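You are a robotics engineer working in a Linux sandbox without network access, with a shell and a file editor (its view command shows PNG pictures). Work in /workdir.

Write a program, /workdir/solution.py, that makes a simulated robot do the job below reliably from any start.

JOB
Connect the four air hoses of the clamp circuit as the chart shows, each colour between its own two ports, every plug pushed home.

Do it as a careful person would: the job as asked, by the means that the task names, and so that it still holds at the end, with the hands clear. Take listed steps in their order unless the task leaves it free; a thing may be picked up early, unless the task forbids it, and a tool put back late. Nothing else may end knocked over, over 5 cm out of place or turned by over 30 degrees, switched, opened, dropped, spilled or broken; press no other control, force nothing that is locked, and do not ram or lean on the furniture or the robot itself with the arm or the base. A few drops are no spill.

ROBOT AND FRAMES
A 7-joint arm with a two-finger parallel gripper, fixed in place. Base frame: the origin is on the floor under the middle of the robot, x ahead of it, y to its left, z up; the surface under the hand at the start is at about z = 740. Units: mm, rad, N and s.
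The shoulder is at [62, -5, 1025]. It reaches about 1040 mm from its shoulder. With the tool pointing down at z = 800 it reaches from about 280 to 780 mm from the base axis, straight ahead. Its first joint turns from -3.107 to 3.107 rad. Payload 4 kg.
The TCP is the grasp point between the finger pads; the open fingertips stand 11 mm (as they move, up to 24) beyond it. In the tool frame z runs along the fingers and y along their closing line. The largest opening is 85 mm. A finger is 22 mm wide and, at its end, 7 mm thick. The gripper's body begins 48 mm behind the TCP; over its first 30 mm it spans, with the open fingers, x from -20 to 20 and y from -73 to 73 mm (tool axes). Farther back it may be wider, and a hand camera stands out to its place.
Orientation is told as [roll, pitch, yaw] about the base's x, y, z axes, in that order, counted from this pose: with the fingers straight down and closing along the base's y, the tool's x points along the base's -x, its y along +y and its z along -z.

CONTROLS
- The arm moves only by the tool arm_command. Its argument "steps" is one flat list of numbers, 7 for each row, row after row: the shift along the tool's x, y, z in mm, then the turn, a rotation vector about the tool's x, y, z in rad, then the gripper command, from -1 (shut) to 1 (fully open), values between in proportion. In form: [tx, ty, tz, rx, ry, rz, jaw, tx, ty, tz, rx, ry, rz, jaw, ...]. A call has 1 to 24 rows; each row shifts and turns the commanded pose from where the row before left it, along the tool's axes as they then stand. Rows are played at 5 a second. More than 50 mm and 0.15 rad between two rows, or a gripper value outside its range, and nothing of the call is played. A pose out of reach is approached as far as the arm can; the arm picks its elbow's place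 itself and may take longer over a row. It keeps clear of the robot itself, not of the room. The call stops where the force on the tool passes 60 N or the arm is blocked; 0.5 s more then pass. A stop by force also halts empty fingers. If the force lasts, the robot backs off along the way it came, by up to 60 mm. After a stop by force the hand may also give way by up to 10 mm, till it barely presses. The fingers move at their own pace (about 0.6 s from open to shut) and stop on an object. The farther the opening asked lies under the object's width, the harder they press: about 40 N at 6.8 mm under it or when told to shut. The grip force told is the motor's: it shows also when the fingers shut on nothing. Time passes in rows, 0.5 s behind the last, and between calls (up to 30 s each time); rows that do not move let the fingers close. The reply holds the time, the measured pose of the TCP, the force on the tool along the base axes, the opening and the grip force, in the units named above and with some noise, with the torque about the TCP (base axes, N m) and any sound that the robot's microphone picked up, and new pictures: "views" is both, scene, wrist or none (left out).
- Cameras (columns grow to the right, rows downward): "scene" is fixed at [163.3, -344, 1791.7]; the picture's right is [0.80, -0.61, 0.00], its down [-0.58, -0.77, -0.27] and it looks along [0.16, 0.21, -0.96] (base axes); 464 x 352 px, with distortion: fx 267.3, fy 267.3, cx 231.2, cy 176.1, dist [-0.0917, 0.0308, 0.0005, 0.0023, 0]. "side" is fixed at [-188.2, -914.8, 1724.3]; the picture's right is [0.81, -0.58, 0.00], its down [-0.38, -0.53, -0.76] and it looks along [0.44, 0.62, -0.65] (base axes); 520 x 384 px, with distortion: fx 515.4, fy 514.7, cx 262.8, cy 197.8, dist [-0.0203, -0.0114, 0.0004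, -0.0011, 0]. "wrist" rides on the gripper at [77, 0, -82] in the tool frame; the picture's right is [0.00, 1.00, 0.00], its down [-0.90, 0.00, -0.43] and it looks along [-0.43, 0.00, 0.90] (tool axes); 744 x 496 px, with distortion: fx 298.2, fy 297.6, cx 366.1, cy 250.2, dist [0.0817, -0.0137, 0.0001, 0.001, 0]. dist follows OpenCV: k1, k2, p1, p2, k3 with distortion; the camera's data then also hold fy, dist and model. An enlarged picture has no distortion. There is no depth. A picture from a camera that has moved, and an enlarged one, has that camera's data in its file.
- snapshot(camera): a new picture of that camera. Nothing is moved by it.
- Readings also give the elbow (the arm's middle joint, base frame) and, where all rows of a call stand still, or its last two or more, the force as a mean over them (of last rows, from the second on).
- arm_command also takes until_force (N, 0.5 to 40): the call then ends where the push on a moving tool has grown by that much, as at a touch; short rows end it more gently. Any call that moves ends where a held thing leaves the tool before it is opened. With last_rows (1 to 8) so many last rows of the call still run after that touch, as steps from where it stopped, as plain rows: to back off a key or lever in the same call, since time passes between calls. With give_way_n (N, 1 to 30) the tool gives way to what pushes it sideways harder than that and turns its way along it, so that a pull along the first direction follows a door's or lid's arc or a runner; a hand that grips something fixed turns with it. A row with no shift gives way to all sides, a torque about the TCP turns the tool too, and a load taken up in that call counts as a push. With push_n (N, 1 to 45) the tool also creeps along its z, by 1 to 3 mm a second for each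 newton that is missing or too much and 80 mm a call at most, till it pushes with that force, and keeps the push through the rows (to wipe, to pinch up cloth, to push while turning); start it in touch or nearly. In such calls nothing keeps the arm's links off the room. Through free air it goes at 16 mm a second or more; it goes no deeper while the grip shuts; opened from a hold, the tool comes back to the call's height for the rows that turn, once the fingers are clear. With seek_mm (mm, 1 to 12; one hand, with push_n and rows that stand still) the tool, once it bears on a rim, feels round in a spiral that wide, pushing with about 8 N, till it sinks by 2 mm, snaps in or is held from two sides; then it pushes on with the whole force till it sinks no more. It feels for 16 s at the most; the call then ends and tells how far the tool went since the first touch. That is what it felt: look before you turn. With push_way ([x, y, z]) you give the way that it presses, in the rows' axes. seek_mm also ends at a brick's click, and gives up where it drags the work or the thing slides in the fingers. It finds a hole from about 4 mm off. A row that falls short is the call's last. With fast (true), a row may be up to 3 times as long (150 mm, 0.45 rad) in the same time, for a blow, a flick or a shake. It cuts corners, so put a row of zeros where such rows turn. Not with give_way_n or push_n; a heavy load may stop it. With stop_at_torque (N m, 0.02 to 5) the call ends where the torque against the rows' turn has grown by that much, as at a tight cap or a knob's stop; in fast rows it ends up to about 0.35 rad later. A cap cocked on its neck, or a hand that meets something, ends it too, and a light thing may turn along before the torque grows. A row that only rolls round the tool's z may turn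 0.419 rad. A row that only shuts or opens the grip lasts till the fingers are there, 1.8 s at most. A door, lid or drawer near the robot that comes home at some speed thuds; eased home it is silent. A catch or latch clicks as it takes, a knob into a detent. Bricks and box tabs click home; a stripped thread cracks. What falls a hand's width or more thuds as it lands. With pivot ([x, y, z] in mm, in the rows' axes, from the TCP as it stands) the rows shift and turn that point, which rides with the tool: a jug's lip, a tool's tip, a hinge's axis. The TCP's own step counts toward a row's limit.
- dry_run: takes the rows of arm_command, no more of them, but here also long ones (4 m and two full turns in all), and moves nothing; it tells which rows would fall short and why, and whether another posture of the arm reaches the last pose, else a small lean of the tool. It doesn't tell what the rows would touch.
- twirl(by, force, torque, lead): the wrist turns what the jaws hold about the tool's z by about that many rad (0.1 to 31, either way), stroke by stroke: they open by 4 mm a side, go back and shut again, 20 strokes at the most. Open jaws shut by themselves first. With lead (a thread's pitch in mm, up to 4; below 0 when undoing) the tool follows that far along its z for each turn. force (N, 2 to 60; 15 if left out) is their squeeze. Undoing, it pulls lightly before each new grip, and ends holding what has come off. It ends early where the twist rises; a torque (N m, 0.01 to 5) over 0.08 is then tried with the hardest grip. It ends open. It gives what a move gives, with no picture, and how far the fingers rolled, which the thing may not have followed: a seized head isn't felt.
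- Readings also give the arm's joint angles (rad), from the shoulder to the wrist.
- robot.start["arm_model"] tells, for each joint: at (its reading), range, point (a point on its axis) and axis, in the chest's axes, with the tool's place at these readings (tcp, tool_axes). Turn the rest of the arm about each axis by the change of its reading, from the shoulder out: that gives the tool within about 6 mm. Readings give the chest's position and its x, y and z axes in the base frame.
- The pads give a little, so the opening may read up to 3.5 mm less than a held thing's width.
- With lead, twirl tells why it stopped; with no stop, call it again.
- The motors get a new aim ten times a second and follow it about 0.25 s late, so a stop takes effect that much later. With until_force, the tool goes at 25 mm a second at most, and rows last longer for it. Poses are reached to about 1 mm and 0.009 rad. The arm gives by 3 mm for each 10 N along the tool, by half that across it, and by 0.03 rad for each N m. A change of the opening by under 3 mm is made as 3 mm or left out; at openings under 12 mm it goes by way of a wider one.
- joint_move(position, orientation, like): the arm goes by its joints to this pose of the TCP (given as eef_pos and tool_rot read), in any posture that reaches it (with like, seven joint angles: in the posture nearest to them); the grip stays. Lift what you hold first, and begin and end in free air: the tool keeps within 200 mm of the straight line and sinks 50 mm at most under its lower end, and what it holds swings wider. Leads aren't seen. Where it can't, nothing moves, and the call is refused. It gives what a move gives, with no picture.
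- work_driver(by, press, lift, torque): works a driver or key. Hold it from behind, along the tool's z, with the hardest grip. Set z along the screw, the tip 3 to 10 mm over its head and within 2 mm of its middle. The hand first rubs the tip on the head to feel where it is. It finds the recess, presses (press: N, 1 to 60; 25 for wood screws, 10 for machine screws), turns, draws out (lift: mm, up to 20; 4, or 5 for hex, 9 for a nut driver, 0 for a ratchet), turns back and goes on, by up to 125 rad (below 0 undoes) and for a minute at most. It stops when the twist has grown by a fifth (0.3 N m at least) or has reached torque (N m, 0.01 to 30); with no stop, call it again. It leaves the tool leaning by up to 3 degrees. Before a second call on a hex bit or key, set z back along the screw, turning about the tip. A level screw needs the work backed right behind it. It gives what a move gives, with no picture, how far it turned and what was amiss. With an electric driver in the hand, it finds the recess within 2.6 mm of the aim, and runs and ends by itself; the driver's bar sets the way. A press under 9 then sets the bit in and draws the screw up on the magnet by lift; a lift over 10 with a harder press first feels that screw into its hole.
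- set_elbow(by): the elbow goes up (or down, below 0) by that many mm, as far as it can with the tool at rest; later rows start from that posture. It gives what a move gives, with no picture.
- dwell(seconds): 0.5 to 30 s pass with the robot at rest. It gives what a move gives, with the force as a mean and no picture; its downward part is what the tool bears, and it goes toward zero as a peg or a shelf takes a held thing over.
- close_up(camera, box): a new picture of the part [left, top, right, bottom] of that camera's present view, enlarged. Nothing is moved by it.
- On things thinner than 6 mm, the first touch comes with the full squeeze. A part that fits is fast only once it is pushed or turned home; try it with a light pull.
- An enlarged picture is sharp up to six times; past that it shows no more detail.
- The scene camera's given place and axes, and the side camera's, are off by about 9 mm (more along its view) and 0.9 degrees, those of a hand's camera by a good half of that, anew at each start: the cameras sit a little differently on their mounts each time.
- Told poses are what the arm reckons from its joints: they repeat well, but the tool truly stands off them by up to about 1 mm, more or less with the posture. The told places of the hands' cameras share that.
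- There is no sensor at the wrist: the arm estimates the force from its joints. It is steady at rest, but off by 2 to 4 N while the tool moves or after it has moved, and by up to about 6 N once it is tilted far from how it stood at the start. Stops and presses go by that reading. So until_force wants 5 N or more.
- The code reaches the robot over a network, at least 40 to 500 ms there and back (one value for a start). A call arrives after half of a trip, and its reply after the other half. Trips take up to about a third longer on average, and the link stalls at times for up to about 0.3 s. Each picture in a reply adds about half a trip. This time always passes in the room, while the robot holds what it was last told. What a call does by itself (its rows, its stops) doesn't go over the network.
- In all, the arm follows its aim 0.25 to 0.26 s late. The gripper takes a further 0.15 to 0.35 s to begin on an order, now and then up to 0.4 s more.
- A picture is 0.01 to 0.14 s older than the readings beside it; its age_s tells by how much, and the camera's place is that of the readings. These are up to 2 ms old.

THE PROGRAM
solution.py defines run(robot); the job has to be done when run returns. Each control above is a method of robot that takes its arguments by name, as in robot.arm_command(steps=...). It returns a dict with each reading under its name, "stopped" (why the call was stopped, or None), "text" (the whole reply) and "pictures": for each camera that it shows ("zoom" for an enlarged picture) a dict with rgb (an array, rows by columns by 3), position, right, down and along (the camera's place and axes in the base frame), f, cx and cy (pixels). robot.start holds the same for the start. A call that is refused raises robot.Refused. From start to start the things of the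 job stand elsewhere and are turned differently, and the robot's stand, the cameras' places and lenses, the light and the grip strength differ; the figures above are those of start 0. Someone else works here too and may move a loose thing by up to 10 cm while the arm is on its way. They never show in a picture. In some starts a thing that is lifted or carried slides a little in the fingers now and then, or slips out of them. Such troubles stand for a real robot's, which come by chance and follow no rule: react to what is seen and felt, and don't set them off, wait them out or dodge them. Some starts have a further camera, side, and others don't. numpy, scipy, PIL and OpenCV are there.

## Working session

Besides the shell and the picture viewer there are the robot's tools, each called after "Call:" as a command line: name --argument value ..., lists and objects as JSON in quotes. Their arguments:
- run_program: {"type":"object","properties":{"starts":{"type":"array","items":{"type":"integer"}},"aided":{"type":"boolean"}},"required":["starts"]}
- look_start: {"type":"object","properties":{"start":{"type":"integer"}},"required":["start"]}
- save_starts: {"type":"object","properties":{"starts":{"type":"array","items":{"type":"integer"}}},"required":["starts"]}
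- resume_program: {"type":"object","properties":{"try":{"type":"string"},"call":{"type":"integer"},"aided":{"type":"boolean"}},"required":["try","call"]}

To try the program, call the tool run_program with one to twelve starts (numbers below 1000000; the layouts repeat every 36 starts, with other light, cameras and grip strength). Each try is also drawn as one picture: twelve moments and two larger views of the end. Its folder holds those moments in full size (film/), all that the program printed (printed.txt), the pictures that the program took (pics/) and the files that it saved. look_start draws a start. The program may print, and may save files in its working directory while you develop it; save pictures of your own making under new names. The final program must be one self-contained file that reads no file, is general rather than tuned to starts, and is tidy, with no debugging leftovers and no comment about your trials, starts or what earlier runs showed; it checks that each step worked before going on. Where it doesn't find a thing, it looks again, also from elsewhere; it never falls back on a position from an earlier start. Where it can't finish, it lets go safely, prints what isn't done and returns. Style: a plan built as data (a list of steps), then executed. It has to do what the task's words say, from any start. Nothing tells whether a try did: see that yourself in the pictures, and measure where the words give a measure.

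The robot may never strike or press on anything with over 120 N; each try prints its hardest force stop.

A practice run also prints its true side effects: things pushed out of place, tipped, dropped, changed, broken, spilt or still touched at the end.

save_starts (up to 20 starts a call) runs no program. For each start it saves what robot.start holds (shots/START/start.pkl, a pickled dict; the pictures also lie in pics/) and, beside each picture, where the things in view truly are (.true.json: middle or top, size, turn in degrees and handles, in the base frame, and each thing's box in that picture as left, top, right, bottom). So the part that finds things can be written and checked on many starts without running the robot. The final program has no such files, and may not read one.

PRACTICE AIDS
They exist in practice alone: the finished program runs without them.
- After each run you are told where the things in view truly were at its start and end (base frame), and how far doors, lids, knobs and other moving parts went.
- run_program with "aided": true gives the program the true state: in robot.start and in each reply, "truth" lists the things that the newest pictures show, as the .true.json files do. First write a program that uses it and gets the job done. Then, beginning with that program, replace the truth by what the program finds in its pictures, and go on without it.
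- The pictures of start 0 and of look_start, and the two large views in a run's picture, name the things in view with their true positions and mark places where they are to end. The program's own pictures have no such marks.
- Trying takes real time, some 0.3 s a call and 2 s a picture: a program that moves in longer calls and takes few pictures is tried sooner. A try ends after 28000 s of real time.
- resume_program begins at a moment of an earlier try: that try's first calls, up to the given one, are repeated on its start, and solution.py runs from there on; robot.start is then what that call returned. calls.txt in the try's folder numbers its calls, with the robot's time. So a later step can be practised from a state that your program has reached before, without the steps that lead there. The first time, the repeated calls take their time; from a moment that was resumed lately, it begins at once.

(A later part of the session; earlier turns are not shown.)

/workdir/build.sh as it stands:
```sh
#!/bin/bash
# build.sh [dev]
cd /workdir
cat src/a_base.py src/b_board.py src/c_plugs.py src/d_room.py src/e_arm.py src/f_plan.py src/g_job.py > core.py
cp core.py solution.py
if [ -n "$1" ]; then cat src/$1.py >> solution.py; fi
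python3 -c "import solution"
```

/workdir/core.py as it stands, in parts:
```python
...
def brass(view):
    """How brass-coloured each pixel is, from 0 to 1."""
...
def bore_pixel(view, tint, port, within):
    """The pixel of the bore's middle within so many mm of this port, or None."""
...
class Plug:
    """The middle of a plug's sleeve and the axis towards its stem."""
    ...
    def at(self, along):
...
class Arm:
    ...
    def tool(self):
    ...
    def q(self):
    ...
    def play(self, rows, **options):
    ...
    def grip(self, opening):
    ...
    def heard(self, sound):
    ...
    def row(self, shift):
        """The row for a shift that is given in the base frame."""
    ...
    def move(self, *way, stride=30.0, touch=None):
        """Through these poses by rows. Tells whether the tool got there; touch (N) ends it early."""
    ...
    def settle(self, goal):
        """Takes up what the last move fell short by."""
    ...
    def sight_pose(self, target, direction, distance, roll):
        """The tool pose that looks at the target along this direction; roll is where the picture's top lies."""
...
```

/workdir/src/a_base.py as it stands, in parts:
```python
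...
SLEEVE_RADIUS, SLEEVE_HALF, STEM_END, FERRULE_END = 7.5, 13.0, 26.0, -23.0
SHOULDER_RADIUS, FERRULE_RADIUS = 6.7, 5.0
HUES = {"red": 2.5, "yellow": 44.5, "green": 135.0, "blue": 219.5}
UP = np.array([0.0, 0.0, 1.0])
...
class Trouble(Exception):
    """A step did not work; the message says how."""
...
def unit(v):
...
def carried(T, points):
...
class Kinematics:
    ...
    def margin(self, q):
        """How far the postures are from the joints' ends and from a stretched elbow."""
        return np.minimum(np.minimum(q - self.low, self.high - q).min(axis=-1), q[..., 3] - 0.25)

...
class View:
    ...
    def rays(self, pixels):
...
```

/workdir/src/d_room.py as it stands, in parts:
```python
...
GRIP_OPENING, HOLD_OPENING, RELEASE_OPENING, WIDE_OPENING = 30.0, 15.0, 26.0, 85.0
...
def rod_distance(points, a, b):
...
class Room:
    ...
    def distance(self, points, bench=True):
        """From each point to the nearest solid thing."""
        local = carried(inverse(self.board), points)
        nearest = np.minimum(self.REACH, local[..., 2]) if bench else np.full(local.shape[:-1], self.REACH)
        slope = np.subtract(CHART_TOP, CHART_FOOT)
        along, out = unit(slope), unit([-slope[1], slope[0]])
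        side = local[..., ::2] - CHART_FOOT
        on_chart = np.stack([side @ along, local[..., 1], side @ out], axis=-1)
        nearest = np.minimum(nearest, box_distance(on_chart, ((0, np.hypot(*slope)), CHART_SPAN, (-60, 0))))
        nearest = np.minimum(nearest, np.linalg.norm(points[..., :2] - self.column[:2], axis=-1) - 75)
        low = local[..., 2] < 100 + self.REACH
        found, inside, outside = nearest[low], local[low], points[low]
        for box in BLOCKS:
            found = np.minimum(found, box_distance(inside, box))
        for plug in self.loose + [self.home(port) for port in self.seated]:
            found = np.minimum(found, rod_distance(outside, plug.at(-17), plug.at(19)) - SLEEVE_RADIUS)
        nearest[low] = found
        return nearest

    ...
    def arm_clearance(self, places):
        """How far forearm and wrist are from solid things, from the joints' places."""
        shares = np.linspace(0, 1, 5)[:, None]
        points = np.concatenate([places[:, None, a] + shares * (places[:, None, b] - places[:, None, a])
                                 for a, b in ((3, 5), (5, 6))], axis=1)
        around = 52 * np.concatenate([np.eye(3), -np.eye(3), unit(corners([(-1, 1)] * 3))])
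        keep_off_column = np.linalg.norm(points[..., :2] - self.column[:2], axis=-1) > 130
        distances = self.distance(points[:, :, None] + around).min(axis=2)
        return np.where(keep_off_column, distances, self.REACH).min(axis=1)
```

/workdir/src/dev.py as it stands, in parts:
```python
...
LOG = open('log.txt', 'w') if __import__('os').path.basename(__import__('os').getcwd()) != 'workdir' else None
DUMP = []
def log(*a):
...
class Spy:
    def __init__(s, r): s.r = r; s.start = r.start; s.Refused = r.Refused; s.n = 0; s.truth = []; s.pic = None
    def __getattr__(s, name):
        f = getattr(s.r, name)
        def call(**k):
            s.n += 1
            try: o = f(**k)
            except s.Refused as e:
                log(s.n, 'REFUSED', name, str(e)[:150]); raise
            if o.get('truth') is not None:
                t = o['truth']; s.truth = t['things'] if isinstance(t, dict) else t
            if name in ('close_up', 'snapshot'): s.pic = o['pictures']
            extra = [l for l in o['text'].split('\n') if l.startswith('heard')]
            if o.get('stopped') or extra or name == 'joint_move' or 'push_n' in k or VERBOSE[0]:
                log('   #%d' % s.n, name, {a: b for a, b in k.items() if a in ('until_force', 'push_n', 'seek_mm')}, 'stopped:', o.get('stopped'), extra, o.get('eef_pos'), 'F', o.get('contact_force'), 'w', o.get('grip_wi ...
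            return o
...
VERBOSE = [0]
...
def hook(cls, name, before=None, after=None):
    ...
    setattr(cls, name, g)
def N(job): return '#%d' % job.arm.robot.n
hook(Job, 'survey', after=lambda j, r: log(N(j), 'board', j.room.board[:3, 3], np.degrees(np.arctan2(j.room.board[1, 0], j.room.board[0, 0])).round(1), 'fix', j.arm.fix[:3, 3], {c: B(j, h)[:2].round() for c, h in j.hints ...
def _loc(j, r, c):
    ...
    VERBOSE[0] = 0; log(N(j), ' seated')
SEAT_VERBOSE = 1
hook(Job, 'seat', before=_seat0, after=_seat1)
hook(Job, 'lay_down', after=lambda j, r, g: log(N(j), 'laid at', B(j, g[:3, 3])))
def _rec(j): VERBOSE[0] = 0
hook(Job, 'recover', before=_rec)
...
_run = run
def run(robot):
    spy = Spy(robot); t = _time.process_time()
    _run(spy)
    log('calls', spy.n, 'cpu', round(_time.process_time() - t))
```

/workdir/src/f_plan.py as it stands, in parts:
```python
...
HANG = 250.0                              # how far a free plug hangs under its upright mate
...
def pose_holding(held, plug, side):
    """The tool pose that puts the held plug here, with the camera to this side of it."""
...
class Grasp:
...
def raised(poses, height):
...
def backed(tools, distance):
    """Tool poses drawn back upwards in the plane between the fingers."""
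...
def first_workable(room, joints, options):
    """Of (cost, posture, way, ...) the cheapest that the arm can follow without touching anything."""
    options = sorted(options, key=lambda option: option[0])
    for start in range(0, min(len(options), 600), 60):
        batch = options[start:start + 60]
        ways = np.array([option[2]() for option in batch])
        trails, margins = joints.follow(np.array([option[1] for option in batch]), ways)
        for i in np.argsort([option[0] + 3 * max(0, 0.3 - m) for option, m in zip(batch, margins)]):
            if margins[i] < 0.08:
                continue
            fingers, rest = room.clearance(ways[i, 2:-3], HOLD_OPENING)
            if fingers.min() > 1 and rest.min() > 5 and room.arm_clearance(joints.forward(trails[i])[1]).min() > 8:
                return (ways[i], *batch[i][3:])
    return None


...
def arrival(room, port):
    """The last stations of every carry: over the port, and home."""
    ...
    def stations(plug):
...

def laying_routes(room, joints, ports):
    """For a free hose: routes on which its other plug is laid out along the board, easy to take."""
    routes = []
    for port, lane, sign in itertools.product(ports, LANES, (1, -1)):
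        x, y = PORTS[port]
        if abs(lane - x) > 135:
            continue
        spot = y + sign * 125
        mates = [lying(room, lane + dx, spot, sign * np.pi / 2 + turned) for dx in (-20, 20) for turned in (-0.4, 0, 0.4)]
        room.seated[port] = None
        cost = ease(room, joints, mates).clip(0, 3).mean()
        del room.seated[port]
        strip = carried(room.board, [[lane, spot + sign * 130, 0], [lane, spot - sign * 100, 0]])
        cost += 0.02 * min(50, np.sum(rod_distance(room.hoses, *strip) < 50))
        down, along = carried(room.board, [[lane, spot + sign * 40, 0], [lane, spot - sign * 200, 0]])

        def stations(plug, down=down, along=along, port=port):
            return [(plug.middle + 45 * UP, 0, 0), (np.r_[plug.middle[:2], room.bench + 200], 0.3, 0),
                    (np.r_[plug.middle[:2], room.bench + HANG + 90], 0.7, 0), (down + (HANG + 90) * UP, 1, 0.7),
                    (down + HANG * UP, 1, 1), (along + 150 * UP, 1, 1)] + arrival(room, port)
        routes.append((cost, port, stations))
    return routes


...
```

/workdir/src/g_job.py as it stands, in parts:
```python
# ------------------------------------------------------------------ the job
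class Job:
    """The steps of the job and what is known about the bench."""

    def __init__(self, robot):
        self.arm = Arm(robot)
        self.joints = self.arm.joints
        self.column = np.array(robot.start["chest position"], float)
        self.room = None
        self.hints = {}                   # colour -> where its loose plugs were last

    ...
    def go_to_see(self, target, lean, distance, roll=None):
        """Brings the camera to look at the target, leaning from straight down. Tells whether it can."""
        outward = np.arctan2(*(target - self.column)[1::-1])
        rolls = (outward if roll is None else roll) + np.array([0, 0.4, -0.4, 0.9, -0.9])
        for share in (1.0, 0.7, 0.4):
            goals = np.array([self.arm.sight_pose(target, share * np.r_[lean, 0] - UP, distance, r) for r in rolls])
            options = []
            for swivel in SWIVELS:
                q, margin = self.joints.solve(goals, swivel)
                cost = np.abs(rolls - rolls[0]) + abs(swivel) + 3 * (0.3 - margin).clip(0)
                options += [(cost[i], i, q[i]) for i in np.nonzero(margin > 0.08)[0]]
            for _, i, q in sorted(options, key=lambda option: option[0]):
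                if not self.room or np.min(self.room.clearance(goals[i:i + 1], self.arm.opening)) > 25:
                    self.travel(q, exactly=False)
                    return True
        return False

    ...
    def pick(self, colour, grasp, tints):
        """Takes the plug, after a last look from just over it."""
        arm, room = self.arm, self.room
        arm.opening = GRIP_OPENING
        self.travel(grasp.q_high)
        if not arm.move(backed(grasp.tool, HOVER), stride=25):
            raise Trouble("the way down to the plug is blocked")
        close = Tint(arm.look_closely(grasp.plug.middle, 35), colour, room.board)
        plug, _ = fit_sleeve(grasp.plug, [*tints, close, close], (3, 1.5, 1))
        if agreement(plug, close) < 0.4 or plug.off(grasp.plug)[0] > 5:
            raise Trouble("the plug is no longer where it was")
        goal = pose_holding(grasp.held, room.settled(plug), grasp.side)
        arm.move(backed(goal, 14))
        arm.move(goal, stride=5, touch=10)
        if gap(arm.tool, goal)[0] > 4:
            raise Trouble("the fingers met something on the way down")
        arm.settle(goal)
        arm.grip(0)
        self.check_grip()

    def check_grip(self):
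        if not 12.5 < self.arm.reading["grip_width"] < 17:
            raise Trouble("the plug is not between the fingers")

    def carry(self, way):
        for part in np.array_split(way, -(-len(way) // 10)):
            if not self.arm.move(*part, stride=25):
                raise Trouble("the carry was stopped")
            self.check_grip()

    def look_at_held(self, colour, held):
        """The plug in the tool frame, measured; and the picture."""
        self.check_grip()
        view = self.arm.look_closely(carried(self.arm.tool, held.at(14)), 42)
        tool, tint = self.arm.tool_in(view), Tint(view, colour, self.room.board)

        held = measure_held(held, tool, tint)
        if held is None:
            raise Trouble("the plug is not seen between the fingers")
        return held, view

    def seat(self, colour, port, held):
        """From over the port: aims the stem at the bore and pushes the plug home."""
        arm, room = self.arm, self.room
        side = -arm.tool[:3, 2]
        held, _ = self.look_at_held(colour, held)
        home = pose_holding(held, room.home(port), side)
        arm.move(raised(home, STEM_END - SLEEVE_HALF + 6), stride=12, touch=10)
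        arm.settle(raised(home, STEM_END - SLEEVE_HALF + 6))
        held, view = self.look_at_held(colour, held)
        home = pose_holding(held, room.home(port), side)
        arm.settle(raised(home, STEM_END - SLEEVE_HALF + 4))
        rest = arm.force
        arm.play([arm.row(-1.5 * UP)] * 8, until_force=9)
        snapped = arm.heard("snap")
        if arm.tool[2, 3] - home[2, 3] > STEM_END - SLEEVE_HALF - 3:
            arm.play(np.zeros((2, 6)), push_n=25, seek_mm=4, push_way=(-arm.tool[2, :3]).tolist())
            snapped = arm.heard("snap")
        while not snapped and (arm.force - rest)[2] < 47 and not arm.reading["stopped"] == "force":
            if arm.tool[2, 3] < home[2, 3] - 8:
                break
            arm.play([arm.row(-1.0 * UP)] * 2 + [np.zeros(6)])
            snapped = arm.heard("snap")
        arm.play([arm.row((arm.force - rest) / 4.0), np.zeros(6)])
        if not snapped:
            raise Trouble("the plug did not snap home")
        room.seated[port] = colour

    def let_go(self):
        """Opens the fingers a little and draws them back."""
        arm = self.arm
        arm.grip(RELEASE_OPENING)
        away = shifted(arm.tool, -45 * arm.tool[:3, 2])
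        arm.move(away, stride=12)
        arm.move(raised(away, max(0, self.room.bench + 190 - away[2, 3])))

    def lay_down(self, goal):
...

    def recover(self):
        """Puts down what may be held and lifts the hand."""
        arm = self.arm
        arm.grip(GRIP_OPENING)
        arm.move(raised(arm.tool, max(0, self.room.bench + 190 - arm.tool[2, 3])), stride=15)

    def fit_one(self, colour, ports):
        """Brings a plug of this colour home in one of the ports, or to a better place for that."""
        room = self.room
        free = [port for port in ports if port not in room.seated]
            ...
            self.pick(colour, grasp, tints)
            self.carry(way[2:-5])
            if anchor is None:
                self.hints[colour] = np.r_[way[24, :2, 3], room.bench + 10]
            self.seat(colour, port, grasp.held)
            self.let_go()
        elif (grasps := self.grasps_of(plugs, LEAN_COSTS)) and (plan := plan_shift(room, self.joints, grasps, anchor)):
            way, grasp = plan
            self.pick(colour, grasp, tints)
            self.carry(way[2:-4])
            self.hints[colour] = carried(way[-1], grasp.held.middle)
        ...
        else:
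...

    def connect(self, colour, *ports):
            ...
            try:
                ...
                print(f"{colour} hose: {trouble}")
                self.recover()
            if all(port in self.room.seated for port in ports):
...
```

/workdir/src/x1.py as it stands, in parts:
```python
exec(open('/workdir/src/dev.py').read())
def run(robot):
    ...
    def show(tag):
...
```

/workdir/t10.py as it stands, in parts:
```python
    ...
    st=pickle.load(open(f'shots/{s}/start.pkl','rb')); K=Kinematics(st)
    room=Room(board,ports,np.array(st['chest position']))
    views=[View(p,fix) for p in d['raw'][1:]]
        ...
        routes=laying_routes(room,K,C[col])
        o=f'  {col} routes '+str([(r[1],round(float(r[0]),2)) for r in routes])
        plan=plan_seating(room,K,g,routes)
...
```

View /workdir/v/a.png

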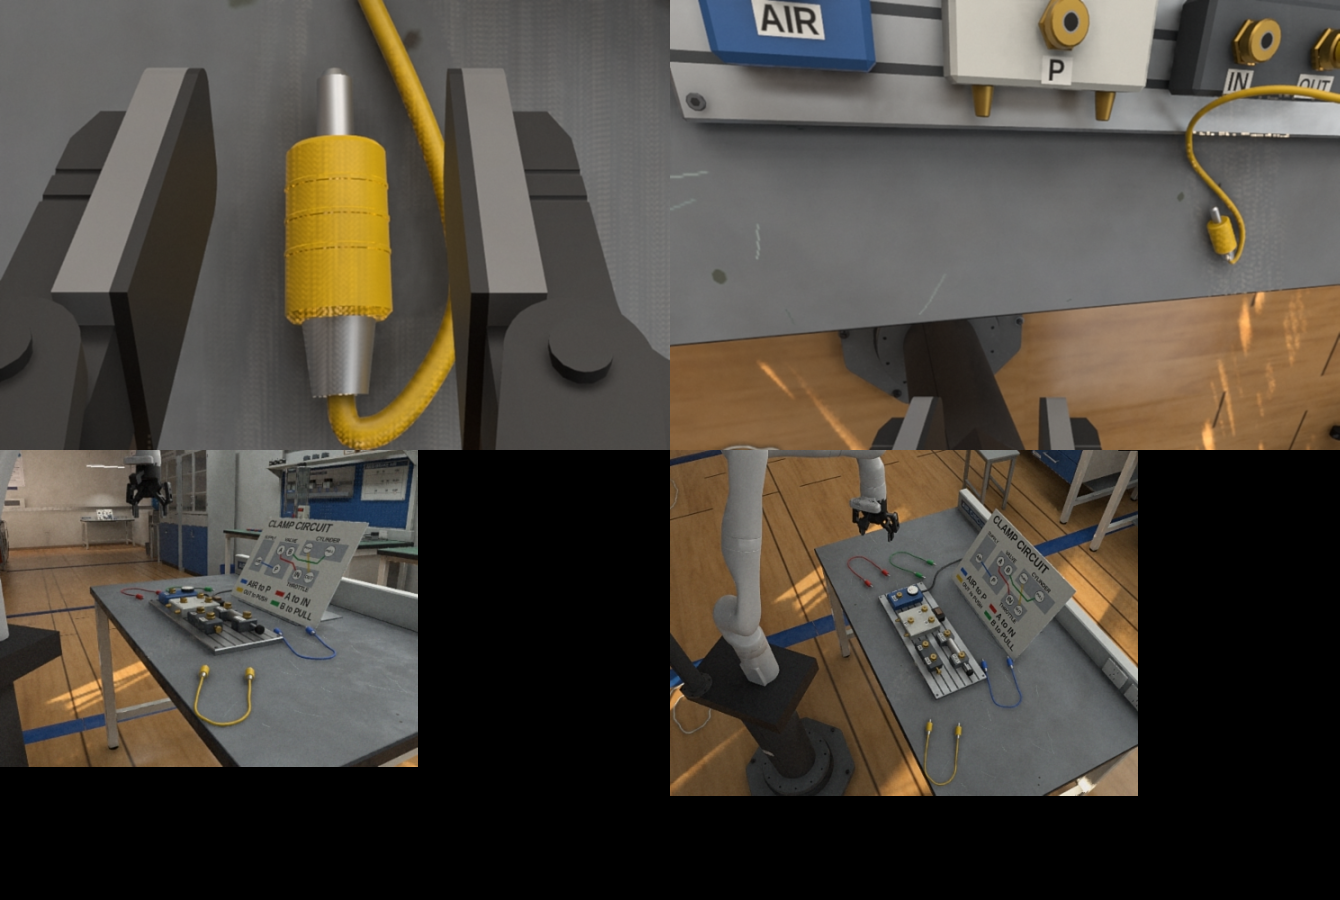

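```bash
cd /workdir; python3 - <<'EOF'
p='src/a_base.py'; s=open(p).read()
s=s.replace('''        """How far the postures are from the joints' ends and from a stretched elbow."""
        return np.minimum(np.minimum(q - self.low, self.high - q).min(axis=-1), q[..., 3] - 0.25)''','''        """How far the postures are from the joints' ends, a stretched elbow or wrist and the robot's back."""
        ends = np.minimum(q - self.low, self.high - q).min(axis=-1)
        return np.min([ends, q[..., 3] - 0.25, q[..., 5] - 0.2, 2.5 - np.abs(q[..., 0])], axis=0)''')
open(p,'w').write(s)

p='src/d_room.py'; s=open(p).read()
s=s.replace('''        nearest = np.minimum(nearest, np.linalg.norm(points[..., :2] - self.column[:2], axis=-1) - 75)
''','''        nearest = np.minimum(nearest, rod_distance(points, self.column * [1, 1, 0], self.column) - 75)
''')
s=s.replace('''        keep_off_column = np.linalg.norm(points[..., :2] - self.column[:2], axis=-1) > 130
        distances = self.distance(points[:, :, None] + around).min(axis=2)
        return np.where(keep_off_column, distances, self.REACH).min(axis=1)
''','''        return self.distance(points[:, :, None] + around).min(axis=(1, 2))
''')
open(p,'w').write(s)

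p='src/f_plan.py'; s=open(p).read()
s=s.replace('''    for start in range(0, min(len(options), 600), 60):
        batch = options[start:start + 60]''','''    for start in range(0, min(len(options), 2000), 100):
        batch = options[start:start + 100]''')
old=s[s.index("        def stations(plug, down=down"):s.index("    return routes")]
s=s.replace(old,'''        for extra, early, swung in ((0, 0, 0), (0.1, 0, 0.6), (0.3, 0.5, 0.6)):
            routes.append((cost + extra, port, functools.partial(laying_stations, room, port, down, along, early, swung)))
''')
s=s.replace('''def laying_routes(''','''def laying_stations(room, port, down, along, early, swung, plug):
    """Up till the mate hangs free (early: how far along by then), down with it, and off along the lane."""
    start = np.r_[plug.middle[:2], room.bench]
    return [(plug.middle + 45 * UP, 0, 0), (start + 0.3 * early * (down - start) + 200 * UP, 0.4, 0.2 * swung),
            (start + early * (down - start) + (HANG + 90) * UP, 0.8, swung), (down + (HANG + 90) * UP, 1, 0.9),
            (down + HANG * UP, 1, 1), (along + 150 * UP, 1, 1)] + arrival(room, port)


def laying_routes(''')
open(p,'w').write(s)

p='src/g_job.py'; s=open(p).read()
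s=s.replace('''np.array(robot.start["chest position"], float)''','''self.joints.points[1]''')
s=s.replace('''            goals = np.array([self.arm.sight_pose(target, share * np.r_[lean, 0] - UP, distance, r) for r in rolls])
''','''            direction = unit(share * np.r_[lean, 0] - UP)
            goals = np.array([self.arm.sight_pose(target, direction, distance, r) for r in rolls])
            if self.room and self.room.seated:
                goals[:, :3, 3] += np.outer((self.room.bench + 190 - goals[:, 2, 3]).clip(0), direction / direction[2])
''')
old=s[s.index("    def carry(self"):s.index("    def look_at_held(")]
s=s.replace(old,'''    def carry(self, colour, held, way):
        """Along the way; self.trail keeps it for the way back."""
        for part in np.array_split(way, -(-len(way) // 8)):
            arrived = self.arm.move(*part, stride=28)
            self.hints[colour] = np.r_[carried(self.arm.tool, held.middle)[:2], self.room.bench + 10]
            self.check_grip()
            if not arrived:
                raise Trouble("the carry was stopped")
            self.trail += list(part)

''')
s=s.replace('''        arm.settle(goal)
        arm.grip(0)
        self.check_grip()

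    def check_grip(self):
        if not 12.5 < self.arm.reading["grip_width"] < 17:
''','''        arm.grip(0)
        self.trail = [arm.tool]
        self.check_grip()

    def holding(self):
        return self.arm.opening == 0 and 12.5 < self.arm.reading["grip_width"] < 17

    def check_grip(self):
        if not self.holding():
''')
s=s.replace('''        self.hints = {} ''','''        self.trail = []                   # tool poses since the last pick
        self.hints = {} ''')
old=s[s.index("    def seat(self"):s.index("    def let_go(")]
s=s.replace(old,'''    def bore_in(self, view, port):
        """The port's place, moved onto the line on which the picture shows its bore."""
        place = self.room.ports[port]
        pixel = bore_pixel(view, brass(view), place, 3)
        if pixel is None:
            return place
        ray = view.rays([pixel])[0]
        return view.eye + ray * ((place - view.eye) @ ray)

    def press(self, held, bore):
        """Pushes straight down, taking out side forces. Tells whether it snapped and how deep the stem got."""
        arm, rest = self.arm, self.arm.force
        load, snapped = np.zeros(3), False
        for _ in range(24):
            step = np.r_[0.25 * load[:2], -4 if load[2] < 20 else -2]
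            arm.play([arm.row(step / 2)] * 2 + [np.zeros(6)])
            load, snapped = arm.force - rest, arm.heard("snap")
            depth = bore[2] - carried(arm.tool, held.at(STEM_END))[2]
            missed = (load[2] > 12 and depth < 1) or (load[2] > 28 and depth < 4)
            if snapped or missed or load[2] > PUSH_LIMIT or depth > STEM_LENGTH + 2.5 or arm.reading["stopped"]:
                break
        for _ in range(3):
            if abs(load[2]) > 4:
                arm.play([arm.row(load * [0.15, 0.15, 0.55] / 2)] * 2 + [np.zeros(6)])
                load = arm.force - rest
        return snapped, depth

    def seat(self, colour, port, held):
        """From over the port: aims the stem at the bore and pushes the plug in."""
        arm, side = self.arm, -self.arm.tool[:3, 2]
        nominal, bore = held, self.room.ports[port]

        def stem_at(place):
            return pose_holding(held, Plug(place + STEM_END * UP, -UP), side)

        held, _ = self.look_at_held(colour, nominal)
        arm.move(stem_at(bore + 7 * UP), stride=12, touch=10)
        towards = unit(side * [1, 1, 0])
        for further, aside in ((0, 0), (0, 0), (2.5, 0), (-2.5, 0), (0, 2), (0, -2), (5, 0), (-5, 0)):
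            if further == aside == 0:
                held, view = self.look_at_held(colour, nominal)
                bore = self.bore_in(view, port)
            aim = bore + further * towards + aside * np.cross(UP, towards) + 3 * UP
            for _ in range(3):
                if np.linalg.norm(carried(arm.tool, held.at(STEM_END)) - aim) > 0.8:
                    arm.move(stem_at(aim))
            snapped, depth = self.press(held, bore)
            self.check_grip()
            if snapped or 4 < depth < STEM_LENGTH + 2.5:
                self.trail = []
                return self.push_home(colour, port, nominal, snapped)
            arm.move(stem_at(bore + 7 * UP), stride=12)
        raise Trouble("the stem did not find the bore")

    def push_home(self, colour, port, nominal, snapped):
        """With the stem in the bore: takes a new grip and pushes till the plug is home, then lets go."""
        arm, room, side = self.arm, self.room, -self.arm.tool[:3, 2]
        home = room.home(port)
        for _ in range(3):
            if snapped:
                break
            held, _ = self.look_at_held(colour, nominal)
            short = carried(arm.tool, held.middle)[2] - home.middle[2]
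            if snapped := short < 1.3:
                break
            arm.grip(RELEASE_OPENING)
            arm.move(raised(pose_holding(nominal, home, side), min(short, 7)))
            arm.grip(0)
            self.check_grip()
            snapped, _ = self.press(nominal, room.ports[port])
        self.let_go()
        if not snapped:
            self.hints[colour] = home.middle
            raise Trouble("the plug did not snap home")
        room.seated[port] = colour

''')
old=s[s.index("    def recover(self"):s.index("    def fit_one(")]
s=s.replace(old,'''    def recover(self, colour):
        """Takes a held plug back to where it lay, and lifts the hand."""
        arm = self.arm
        if self.holding() and self.trail:
            if arm.move(*self.trail[:0:-1], backed(self.trail[0], 25)):
                self.hints[colour] = self.trail[0][:3, 3]
                self.lay_down(raised(self.trail[0], 1))
        arm.grip(GRIP_OPENING)
        self.trail = []
        arm.move(backed(arm.tool, 25), raised(arm.tool, max(30, self.room.bench + 190 - arm.tool[2, 3])), stride=15)

''')
s=s.replace("self.recover()","self.recover(colour)")
s=s.replace('''            self.carry(way[2:-5])
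            if anchor is None:
                self.hints[colour] = np.r_[way[24, :2, 3], room.bench + 10]
''','''            self.carry(colour, grasp.held, way[2:-5])
            if anchor is None:
                self.hints[colour] = np.r_[carried(way[24], grasp.held.middle)[:2], room.bench + 10]
''').replace('''            self.seat(colour, port, grasp.held)
            self.let_go()
''','''            self.seat(colour, port, grasp.held)
''').replace("self.carry(way[2:-4])","self.carry(colour, grasp.held, way[2:-4])")
s=s.replace('''class Job:''','''PUSH_LIMIT = 48.0


class Job:''')
s=s.replace("STEM_END - SLEEVE_HALF","STEM_LENGTH")
open(p,'w').write(s)
p='src/a_base.py'; s=open(p).read()
s=s.replace("SHOULDER_RADIUS, FERRULE_RADIUS = 6.7, 5.0","SHOULDER_RADIUS, FERRULE_RADIUS, STEM_LENGTH = 6.7, 5.0, STEM_END - SLEEVE_HALF")
open(p,'w').write(s)

p='src/dev.py'; s=open(p).read()
s=s.replace("SEAT_VERBOSE = 1","SEAT_VERBOSE = 0")
s=s.replace("def _rec(j): VERBOSE[0] = 0","def _rec(j, c): VERBOSE[0] = 0")
s=s.replace("""            extra = [""","""            if LOG: print('#%d' % s.n, name, {a: b for a, b in k.items() if a != 'steps'}, len(k.get('steps', [])) // 7, o['text'].replace('\\n', ' | '), file=TXT, flush=True)
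            if o.get('contact_force'): s.peak = max(getattr(s, 'peak', 0), o['contact_force'][2])
            extra = [""")
s=s.replace("DUMP = []","TXT = open('texts.txt', 'w') if LOG else None")
s=s.replace("if o.get('stopped') or extra or name == 'joint_move' or","if o.get('stopped') or (extra and extra != ['heard: snap']) or")
s=s.replace("'stopped:', o.get('stopped'),","'stopped:', (o.get('stopped') or '')[:70],")
s=s.replace("def N(job): return '#%d' % job.arm.robot.n","def N(job): return '#%d %.0fs' % (job.arm.robot.n, job.arm.reading['time_s'])")
s=s.replace("hook(Job, 'lay_down'","""def _p0(j, *a): j.arm.robot.peak = 0
hook(Job, 'press', before=_p0, after=lambda j, r, *a: log(N(j), ' press', r[0], 'depth %.1f peak %.0f' % (r[1], j.arm.robot.peak)))
hook(Job, 'lay_down'""")
s=s.replace("hook(Job, 'survey', after","hook(Job, 'measure_board', after").replace("after=lambda j, r: log(N(j), 'board'","after=lambda j, r, *a: log(N(j), r, 'board'")
s=s.replace("""    _run(spy)
""","""    _run(spy)
    for cam in ('scene', 'side'):
        try: spy.snapshot(camera=cam)
        except spy.Refused: pass
""")
open(p,'w').write(s)
EOF
./build.sh dev; sed -i "s/np.array(st\['chest position'\])/K.points[1]/" t10.py; sed -i "s/for r in routes\])/for r in routes[::3]])/" t10.py; python3 t10.py
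```

```text
1 [ 380.  -379.9  740.4]
  yellow routes [('OUT', 1.2), ('OUT', 0.5), ('PUSH', 3.0), ('PUSH', 2.54)] -> OUT az 60 1.9s
  blue routes [('AIR', 0.94), ('AIR', 1.84), ('P', 1.77), ('P', 1.79)] 0.6s
  green routes [('B', 2.15), ('B', 2.54), ('PULL', 2.54), ('PULL', 1.79)] -> PULL az 180 2.3s
  red routes [('A', 2.13), ('A', 2.15), ('IN', 1.29), ('IN', 1.4)] -> IN az -90 2.0s
6 [388.1  -0.3 740.5]
  yellow routes [('OUT', 1.31), ('OUT', 2.68), ('PUSH', 2.66), ('PUSH', 2.09)] -> OUT az 75 1.9s
  blue routes [('AIR', 2.68), ('AIR', 1.9), ('P', 2.55), ('P', 2.59)] -> AIR az 90 2.3s
  green routes [('B', 1.77), ('B', 2.09), ('PULL', 2.12), ('PULL', 1.69)] -> B az -75 1.9s
  red routes [('A', 1.68), ('A', 1.77), ('IN', 1.88), ('IN', 2.73)] -> IN az 45 1.8s
14 [488.  -99.7 740.7]
  yellow routes [('OUT', 1.22), ('OUT', 0.6), ('PUSH', 3.0), ('PUSH', 2.09)] shift [ -53.8 -317.     7.5] [-0.4  0.9  0. ] -> [ -50. -330.    9.] [ 0.9  0.5 -0. ] 7.6s
  blue routes [('AIR', 1.42), ('AIR', 2.19), ('P', 1.78), ('P', 2.56)] shift [ 108.3 -309.1    7.5] [-0.2  1.   0. ] -> [  60. -375.    9.] [ 1.  0. -0.] 7.5s
  green routes [('B', 1.89), ('B', 2.09), ('PULL', 2.54), ('PULL', 1.75)] -> PULL az 165 2.2s
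  red routes [('A', 1.74), ('A', 1.77), ('IN', 1.3), ('IN', 1.85)] -> IN az 45 2.2s
18 [437.3 -50.1 740.6]
  yellow routes [('OUT', 1.22), ('OUT', 1.56), ('PUSH', 2.75), ('PUSH', 2.09)] shift [ -11.7 -350.7    7.5] [-0.6  0.8  0. ] -> [   5. -330.    9.] [ 0.9  0.5 -0. ] 8.0s
  blue routes [('AIR', 2.21), ('AIR', 1.92), ('P', 2.14), ('P', 2.56)] shift [ 128.2 -353.8    7.5] [0.4 0.9 0. ] -> [ 115. -330.    9.] [ 0.9  0.5 -0. ] 7.2s
  green routes [('B', 1.77), ('B', 2.09), ('PULL', 2.54), ('PULL', 1.68)] shift [131.8 249.7   8.6] [-0.2 -0.8  0.5] -> [115. 235.   9.] [ 0.5 -0.9  0. ] 6.4s
  red routes [('A', 1.68), ('A', 1.77), ('IN', 1.35), ('IN', 2.58)] -> IN az 0 2.3s
```

Call:
run_program --starts '[1,6,14]' --aided true

```text
start 1: the program crashed; ended at 8 s after 1 calls; force stops 0; side effects: none; picture: runs/015_start1/film.png
truly, at the start (base frame, mm): blue air hose middle [252.0, -734.0, 743.0]; blue hose plug middle [320.0, -652.0, 747.0], turned 33.0 degrees; blue hose plug middle [359.0, -727.0, 747.0], turned 24.0 degrees; red air hose middle [610.0, -92.0, 743.0]; red hose plug middle [526.0, -159.0, 747.0], turned 69.0 degrees; red hose plug middle [601.0, -199.0, 747.0], turned 62.0 degrees; yellow air hose middle [-29.0, -614.0, 743.0]; yellow hose plug middle [58.0, -553.0, 747.0], turned 13.0 degrees; yellow hose plug middle [75.0, -636.0, 747.0], turned 0.0 degrees; green air hose middle [695.0, -238.0, 743.0]; green hose plug middle [633.0, -324.0, 747.0], turned 68.0 degrees; green hose plug middle [715.0, -343.0, 747.0], turned 97.0 degrees
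truly, at the end (base frame, mm): blue air hose middle [252.0, -734.0, 743.0]; blue hose plug middle [320.0, -652.0, 747.0], turned 33.0 degrees; blue hose plug middle [359.0, -727.0, 747.0], turned 24.0 degrees; red air hose middle [610.0, -92.0, 743.0]; red hose plug middle [526.0, -159.0, 747.0], turned 69.0 degrees; red hose plug middle [601.0, -199.0, 747.0], turned 62.0 degrees; yellow air hose middle [-29.0, -614.0, 743.0]; yellow hose plug middle [58.0, -553.0, 747.0], turned 13.0 degrees; yellow hose plug middle [75.0, -636.0, 747.0], turned 0.0 degrees; green air hose middle [695.0, -238.0, 743.0]; green hose plug middle [633.0, -324.0, 747.0], turned 68.0 degrees; green hose plug middle [715.0, -343.0, 747.0], turned 97.0 degrees
Traceback (most recent call last):
  File "solution.py", line 1577, in run
    _run(spy)
    ~~~~^^^^^
  File "solution.py", line 1487, in run
    step(job, *arguments)
    ~~~~^^^^^^^^^^^^^^^^^
  File "solution.py", line 1194, in survey
    if not self.go_to_see(radius * heading(bearing + turned) + BENCH_Z * UP, (0, 0), 400):
           ~~~~~~~~~~~~~~^^^^^^^^^^^^^^^^^^^^^^^^^^^^^^^^^^^^^^^^^^^^^^^^^^^^^^^^^^^^^^^^
  File "solution.py", line 1184, in go_to_see
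    self.travel(q, exactly=False)
    ~~~~~~~~~~~^^^^^^^^^^^^^^^^^^
  File "solution.py", line 1532, in g
    try: r = f(self, *a, **k)
             ~^^^^^^^^^^^^^^^
  File "solution.py", line 1165, in travel
    if not arm.swing(q):
           ~~~~~~~~~^^^
  File "solution.py", line 846, in swing
    self.reading = self.robot.joint_move(
                   ~~~~~~~~~~~~~~~~~~~~~^
  File "solution.py", line 1512, in call
    if o.get('contact_force'): s.peak = max(getattr(s, 'peak', 0), o['contact_force'][2])
                                        ~~~^^^^^^^^^^^^^^^^^^^^^^^^^^^^^^^^^^^^^^^^^^^^^^
TypeError: '>' not supported between instances of 'float' and 'function'

start 6: the program crashed; ended at 8 s after 1 calls; force stops 0; side effects: none; picture: runs/015_start6/film.png
truly, at the start (base frame, mm): blue air hose middle [545.0, -434.0, 743.0]; blue hose plug middle [473.0, -355.0, 747.0], turned 114.0 degrees; blue hose plug middle [553.0, -328.0, 747.0], turned 106.0 degrees; red air hose middle [328.0, 269.0, 743.0]; red hose plug middle [248.0, 198.0, 747.0], turned 65.0 degrees; red hose plug middle [324.0, 162.0, 747.0], turned 58.0 degrees; yellow air hose middle [367.0, -455.0, 743.0]; yellow hose plug middle [342.0, -350.0, 747.0], turned 81.0 degrees; yellow hose plug middle [425.0, -365.0, 747.0], turned 68.0 degrees; green air hose middle [405.0, 356.0, 743.0]; green hose plug middle [344.0, 269.0, 747.0], turned -103.0 degrees; green hose plug middle [427.0, 252.0, 747.0], turned -28.0 degrees
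truly, at the end (base frame, mm): blue air hose middle [545.0, -434.0, 743.0]; blue hose plug middle [473.0, -355.0, 747.0], turned 114.0 degrees; blue hose plug middle [553.0, -328.0, 747.0], turned 106.0 degrees; red air hose middle [328.0, 269.0, 743.0]; red hose plug middle [248.0, 198.0, 747.0], turned 65.0 degrees; red hose plug middle [324.0, 162.0, 747.0], turned 58.0 degrees; yellow air hose middle [367.0, -455.0, 743.0]; yellow hose plug middle [342.0, -350.0, 747.0], turned 81.0 degrees; yellow hose plug middle [425.0, -365.0, 747.0], turned 68.0 degrees; green air hose middle [405.0, 356.0, 743.0]; green hose plug middle [344.0, 269.0, 747.0], turned -103.0 degrees; green hose plug middle [427.0, 252.0, 747.0], turned -28.0 degrees
Traceback (most recent call last):
  File "solution.py", line 1577, in run
    _run(spy)
    ~~~~^^^^^
  File "solution.py", line 1487, in run
    step(job, *arguments)
    ~~~~^^^^^^^^^^^^^^^^^
  File "solution.py", line 1194, in survey
    if not self.go_to_see(radius * heading(bearing + turned) + BENCH_Z * UP, (0, 0), 400):
           ~~~~~~~~~~~~~~^^^^^^^^^^^^^^^^^^^^^^^^^^^^^^^^^^^^^^^^^^^^^^^^^^^^^^^^^^^^^^^^
  File "solution.py", line 1184, in go_to_see
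    self.travel(q, exactly=False)
    ~~~~~~~~~~~^^^^^^^^^^^^^^^^^^
  File "solution.py", line 1532, in g
    try: r = f(self, *a, **k)
             ~^^^^^^^^^^^^^^^
  File "solution.py", line 1165, in travel
    if not arm.swing(q):
           ~~~~~~~~~^^^
  File "solution.py", line 846, in swing
    self.reading = self.robot.joint_move(
                   ~~~~~~~~~~~~~~~~~~~~~^
  File "solution.py", line 1512, in call
    if o.get('contact_force'): s.peak = max(getattr(s, 'peak', 0), o['contact_force'][2])
                                        ~~~^^^^^^^^^^^^^^^^^^^^^^^^^^^^^^^^^^^^^^^^^^^^^^
TypeError: '>' not supported between instances of 'float' and 'function'

start 14: the program crashed; ended at 7 s after 1 calls; force stops 0; side effects: none; picture: runs/015_start14/film.png
truly, at the start (base frame, mm): blue air hose middle [659.0, -494.0, 743.0]; blue hose plug middle [596.0, -407.0, 747.0], turned 108.0 degrees; blue hose plug middle [678.0, -389.0, 747.0], turned 100.0 degrees; red air hose middle [464.0, 255.0, 743.0]; red hose plug middle [414.0, 160.0, 747.0], turned 92.0 degrees; red hose plug middle [497.0, 153.0, 747.0], turned 86.0 degrees; yellow air hose middle [439.0, -522.0, 743.0]; yellow hose plug middle [358.0, -452.0, 747.0], turned 117.0 degrees; yellow hose plug middle [433.0, -416.0, 747.0], turned 104.0 degrees; green air hose middle [603.0, 236.0, 743.0]; green hose plug middle [553.0, 142.0, 747.0], turned 75.0 degrees; green hose plug middle [637.0, 135.0, 747.0], turned 105.0 degrees
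truly, at the end (base frame, mm): blue air hose middle [659.0, -494.0, 743.0]; blue hose plug middle [596.0, -407.0, 747.0], turned 108.0 degrees; blue hose plug middle [678.0, -389.0, 747.0], turned 100.0 degrees; red air hose middle [464.0, 255.0, 743.0]; red hose plug middle [414.0, 160.0, 747.0], turned 92.0 degrees; red hose plug middle [497.0, 153.0, 747.0], turned 86.0 degrees; yellow air hose middle [439.0, -522.0, 743.0]; yellow hose plug middle [358.0, -452.0, 747.0], turned 117.0 degrees; yellow hose plug middle [433.0, -416.0, 747.0], turned 104.0 degrees; green air hose middle [603.0, 236.0, 743.0]; green hose plug middle [553.0, 142.0, 747.0], turned 75.0 degrees; green hose plug middle [637.0, 135.0, 747.0], turned 105.0 degrees
Traceback (most recent call last):
  File "solution.py", line 1577, in run
    _run(spy)
    ~~~~^^^^^
  File "solution.py", line 1487, in run
    step(job, *arguments)
    ~~~~^^^^^^^^^^^^^^^^^
  File "solution.py", line 1194, in survey
    if not self.go_to_see(radius * heading(bearing + turned) + BENCH_Z * UP, (0, 0), 400):
           ~~~~~~~~~~~~~~^^^^^^^^^^^^^^^^^^^^^^^^^^^^^^^^^^^^^^^^^^^^^^^^^^^^^^^^^^^^^^^^
  File "solution.py", line 1184, in go_to_see
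    self.travel(q, exactly=False)
    ~~~~~~~~~~~^^^^^^^^^^^^^^^^^^
  File "solution.py", line 1532, in g
    try: r = f(self, *a, **k)
             ~^^^^^^^^^^^^^^^
  File "solution.py", line 1165, in travel
    if not arm.swing(q):
           ~~~~~~~~~^^^
  File "solution.py", line 846, in swing
    self.reading = self.robot.joint_move(
                   ~~~~~~~~~~~~~~~~~~~~~^
  File "solution.py", line 1512, in call
    if o.get('contact_force'): s.peak = max(getattr(s, 'peak', 0), o['contact_force'][2])
                                        ~~~^^^^^^^^^^^^^^^^^^^^^^^^^^^^^^^^^^^^^^^^^^^^^^
TypeError: '>' not supported between instances of 'float' and 'function'
```

```bash
cd /workdir; cat > show.sh <<'EOF'
#!/bin/bash
# show.sh dir : compact log
grep -v -E "TROUBLE in (fit_one|travel)|  held | picked |  seated" $1/log.txt | sed -E 's/ +/ /g; s/\[ /[/g; s/ tilt 90//g; s/stopped: stopped in row/stop/; s/arm_command//' | cut -c1-${2:-170}
EOF
chmod +x show.sh; ./show.sh runs/015_start6
```

```text
(no output)
```

```bash
cd /workdir; python3 - <<'EOF'
p='src/dev.py'; s=open(p).read()
s=s.replace("s.pic = None\n","s.pic = None; s.peak = 0\n")
s=s.replace("""    _run(spy)
""","""    try: _run(spy)
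    except Exception:
        import traceback; log(traceback.format_exc()[-900:]); print('CRASH, see log')
""")
open(p,'w').write(s)
EOF
./build.sh dev; python3 -m pyflakes core.py 2>&1 | head
```

```text
python3.13: No module named pyflakes
```

Call:
run_program --starts '[1,6,14]' --aided true

```text
start 1: the program ran to its end; ended at 364 s after 167 calls; force stops 0; side effects: none; picture: runs/016_start1/film.png
truly, at the start (base frame, mm): blue air hose middle [252.0, -734.0, 743.0]; blue hose plug middle [320.0, -652.0, 747.0], turned 33.0 degrees; blue hose plug middle [359.0, -727.0, 747.0], turned 24.0 degrees; red air hose middle [610.0, -92.0, 743.0]; red hose plug middle [526.0, -159.0, 747.0], turned 69.0 degrees; red hose plug middle [601.0, -199.0, 747.0], turned 62.0 degrees; yellow air hose middle [-29.0, -614.0, 743.0]; yellow hose plug middle [58.0, -553.0, 747.0], turned 13.0 degrees; yellow hose plug middle [75.0, -636.0, 747.0], turned 0.0 degrees; green air hose middle [695.0, -238.0, 743.0]; green hose plug middle [633.0, -324.0, 747.0], turned 68.0 degrees; green hose plug middle [715.0, -343.0, 747.0], turned 97.0 degrees
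truly, at the end (base frame, mm): blue air hose middle [252.0, -734.0, 743.0]; blue hose plug middle [320.0, -652.0, 747.0], turned 33.0 degrees; blue hose plug middle [359.0, -727.0, 747.0], turned 24.0 degrees; red air hose middle [610.0, -92.0, 743.0]; red hose plug middle [526.0, -159.0, 747.0], turned 69.0 degrees; red hose plug middle [601.0, -199.0, 747.0], turned 62.0 degrees; yellow air hose middle [306.0, -513.0, 816.0]; yellow hose plug middle [264.0, -497.0, 810.0], turned -164.0 degrees; yellow hose plug middle [369.0, -510.0, 810.0], turned -60.0 degrees; green air hose middle [695.0, -238.0, 743.0]; green hose plug middle [633.0, -324.0, 747.0], turned 68.0 degrees; green hose plug middle [715.0, -343.0, 747.0], turned 97.0 degrees
blue hose: no plug lies where it can be taken
blue hose: no plug lies where it can be taken
blue hose: no plug lies where it can be taken
blue hose: no plug lies where it can be taken
blue hose: no plug lies where it can be taken
blue hose: no plug lies where it can be taken
blue hose: no plug lies where it can be taken
blue hose: no plug lies where it can be taken
Not done: the blue hose is not connected.

start 6: the program ran to its end; ended at 393 s after 209 calls; force stops 0; side effects: none; picture: runs/016_start6/film.png
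truly, at the start (base frame, mm): blue air hose middle [545.0, -434.0, 743.0]; blue hose plug middle [473.0, -355.0, 747.0], turned 114.0 degrees; blue hose plug middle [553.0, -328.0, 747.0], turned 106.0 degrees; red air hose middle [328.0, 269.0, 743.0]; red hose plug middle [248.0, 198.0, 747.0], turned 65.0 degrees; red hose plug middle [324.0, 162.0, 747.0], turned 58.0 degrees; yellow air hose middle [367.0, -455.0, 743.0]; yellow hose plug middle [342.0, -350.0, 747.0], turned 81.0 degrees; yellow hose plug middle [425.0, -365.0, 747.0], turned 68.0 degrees; green air hose middle [405.0, 356.0, 743.0]; green hose plug middle [344.0, 269.0, 747.0], turned -103.0 degrees; green hose plug middle [427.0, 252.0, 747.0], turned -28.0 degrees
truly, at the end (base frame, mm): blue air hose middle [430.0, 2.0, 821.0]; blue hose plug middle [406.0, -157.0, 794.0], turned 148.0 degrees; blue hose plug middle [400.0, 119.0, 810.0], turned -106.0 degrees; red air hose middle [328.0, 269.0, 743.0]; red hose plug middle [248.0, 198.0, 747.0], turned 65.0 degrees; red hose plug middle [324.0, 162.0, 747.0], turned 58.0 degrees; yellow air hose middle [401.0, -154.0, 821.0]; yellow hose plug middle [388.0, -165.0, 810.0], turned -104.0 degrees; yellow hose plug middle [472.0, -100.0, 810.0], turned 149.0 degrees; green air hose middle [405.0, 356.0, 743.0]; green hose plug middle [344.0, 269.0, 747.0], turned -103.0 degrees; green hose plug middle [427.0, 252.0, 747.0], turned -28.0 degrees
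blue hose: no plug lies where it can be taken
blue hose: no plug lies where it can be taken
blue hose: no plug lies where it can be taken
blue hose: no plug lies where it can be taken
blue hose: no plug lies where it can be taken
blue hose: no plug lies where it can be taken
Not done: the blue hose is not connected.

start 14: the program ran to its end; ended at 968 s after 428 calls; force stops 0; side effects: none; picture: runs/016_start14/film.png
truly, at the start (base frame, mm): blue air hose middle [659.0, -494.0, 743.0]; blue hose plug middle [596.0, -407.0, 747.0], turned 108.0 degrees; blue hose plug middle [678.0, -389.0, 747.0], turned 100.0 degrees; red air hose middle [464.0, 255.0, 743.0]; red hose plug middle [414.0, 160.0, 747.0], turned 92.0 degrees; red hose plug middle [497.0, 153.0, 747.0], turned 86.0 degrees; yellow air hose middle [439.0, -522.0, 743.0]; yellow hose plug middle [358.0, -452.0, 747.0], turned 117.0 degrees; yellow hose plug middle [433.0, -416.0, 747.0], turned 104.0 degrees; green air hose middle [603.0, 236.0, 743.0]; green hose plug middle [553.0, 142.0, 747.0], turned 75.0 degrees; green hose plug middle [637.0, 135.0, 747.0], turned 105.0 degrees
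truly, at the end (base frame, mm): blue air hose middle [534.0, -51.0, 835.0]; blue hose plug middle [500.0, 20.0, 810.0], turned -60.0 degrees; blue hose plug middle [488.0, -99.0, 810.0], turned 164.0 degrees; red air hose middle [464.0, 255.0, 743.0]; red hose plug middle [414.0, 160.0, 747.0], turned 92.0 degrees; red hose plug middle [497.0, 153.0, 747.0], turned 86.0 degrees; yellow air hose middle [527.0, -252.0, 821.0]; yellow hose plug middle [488.0, -265.0, 810.0], turned -134.0 degrees; yellow hose plug middle [572.0, -200.0, 810.0], turned -14.0 degrees; green air hose middle [635.0, -311.0, 809.0]; green hose plug middle [655.0, -303.0, 747.0], turned 25.0 degrees; green hose plug middle [572.0, -295.0, 811.0], turned -160.0 degrees
green hose: the plug is not seen between the fingers
green hose: the plug is not seen between the fingers
green hose: the plug is not seen between the fingers
green hose: the plug is not seen between the fingers
green hose: the plug is no longer where it was
Not done: the green hose is not connected.
```

```bash
cd /workdir; ./show.sh runs/016_start6
```

```text
#18 42s True board [388.1 -0.4 740. ] -0.0 fix [3.9 7. 1.7] {'red': array([-101., 181.]), 'yellow': array([-5., -360.]), 'green': array([-2., 262.]), 'blue': array([124.,
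#24 56s locate yellow ['[-45.9 -352.2 7.5] h80 t0 err [0.3 -1.1 0.5]', '[36.6 -366.8 7.5] h79 t0 err [-0.2 -0.7 0.5]'] others 2 cloud 128
#24 56s pick [-45.9 -352.2 7.5] h80 t0 lean 35 cost 0.76 roll 0.00 [-1.4 1.4 -0.5 0.9 -0.1 1.7 2.5]
#37 90s seat yellow OUT az 75 [-0.4 0.7 -0.7 2. 1. 1.2 0.4]
#51 105s press True depth 12.2 peak 26
#62 128s locate yellow ['[-85.2 -113.8 9.8] h134 t-12 err [-0.2 -0.1 0.5] tilt 84'] others 1 cloud 12
#62 128s pick [-85.2 -113.8 9.8] h134 t-12 lean 55 cost 1.63 roll 0.00 [-0.9 0.8 -0.5 2. 0.3 0.8 2.6]
#73 154s seat yellow PUSH az 60 [0.2 1. -0.1 1.4 0.7 1.6 0.5]
#84 166s press True depth 12.1 peak 19
#94 185s locate blue ['[86.5 -356.5 7.5] h109 t0 err [1. -0.5 0.5]', '[165.2 -329.8 7.5] h109 t0 err [-0.3 -0.8 0.5]'] others 0 cloud 64
#94 185s pick [165.2 -329.8 7.5] h109 t0 lean 90 cost 0.15 roll 0.00 [-0.6 1. 0. 1.3 0. 0.9 2.5]
#108 220s laid at [185. -330. 26.1]
#116 237s locate blue ['[73.4 -341.5 7.5] h74 t0 err [0.7 -0.5 0.5]', '[181.2 -332.7 7.5] h66 t0 err [-0.2 -0.8 0.5]'] others 0 cloud 70
#116 237s pick [181.2 -332.7 7.5] h66 t0 lean 45 cost 0.25 roll 0.00 [-0.9 1.3 0. 0.7 -0.7 1.5 2.3]
#129 271s seat blue AIR az 75 [0.8 0.8 0.2 1.5 0.3 1.4 0.5]
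#144 288s press True depth 13.5 peak 35
#165 324s locate blue ['[18.9 -155.6 54.7] h-99 t-16 err [0.7 -0.4 0.3] tilt 75'] others 0 cloud 280
#173 337s locate blue ['[19. -155.5 54.4] h-99 t-15 err [0.7 -0.4 0.1] tilt 75'] others 1 cloud 285
#181 349s locate blue ['[18.9 -155.7 54.5] h-99 t-16 err [0.7 -0.5 0.1] tilt 75'] others 1 cloud 288
#189 362s locate blue ['[19.1 -155.6 54.9] h-99 t-16 err [0.9 -0.4 0.5] tilt 75'] others 1 cloud 281
#197 375s locate blue ['[18.9 -155.6 55.1] h-99 t-15 err [0.7 -0.4 0.7] tilt 75'] others 0 cloud 285
#205 388s locate blue ['[19. -155.6 54.9] h-99 t-16 err [0.8 -0.4 0.6] tilt 75'] others 1 cloud 297
calls 209 cpu 31
```

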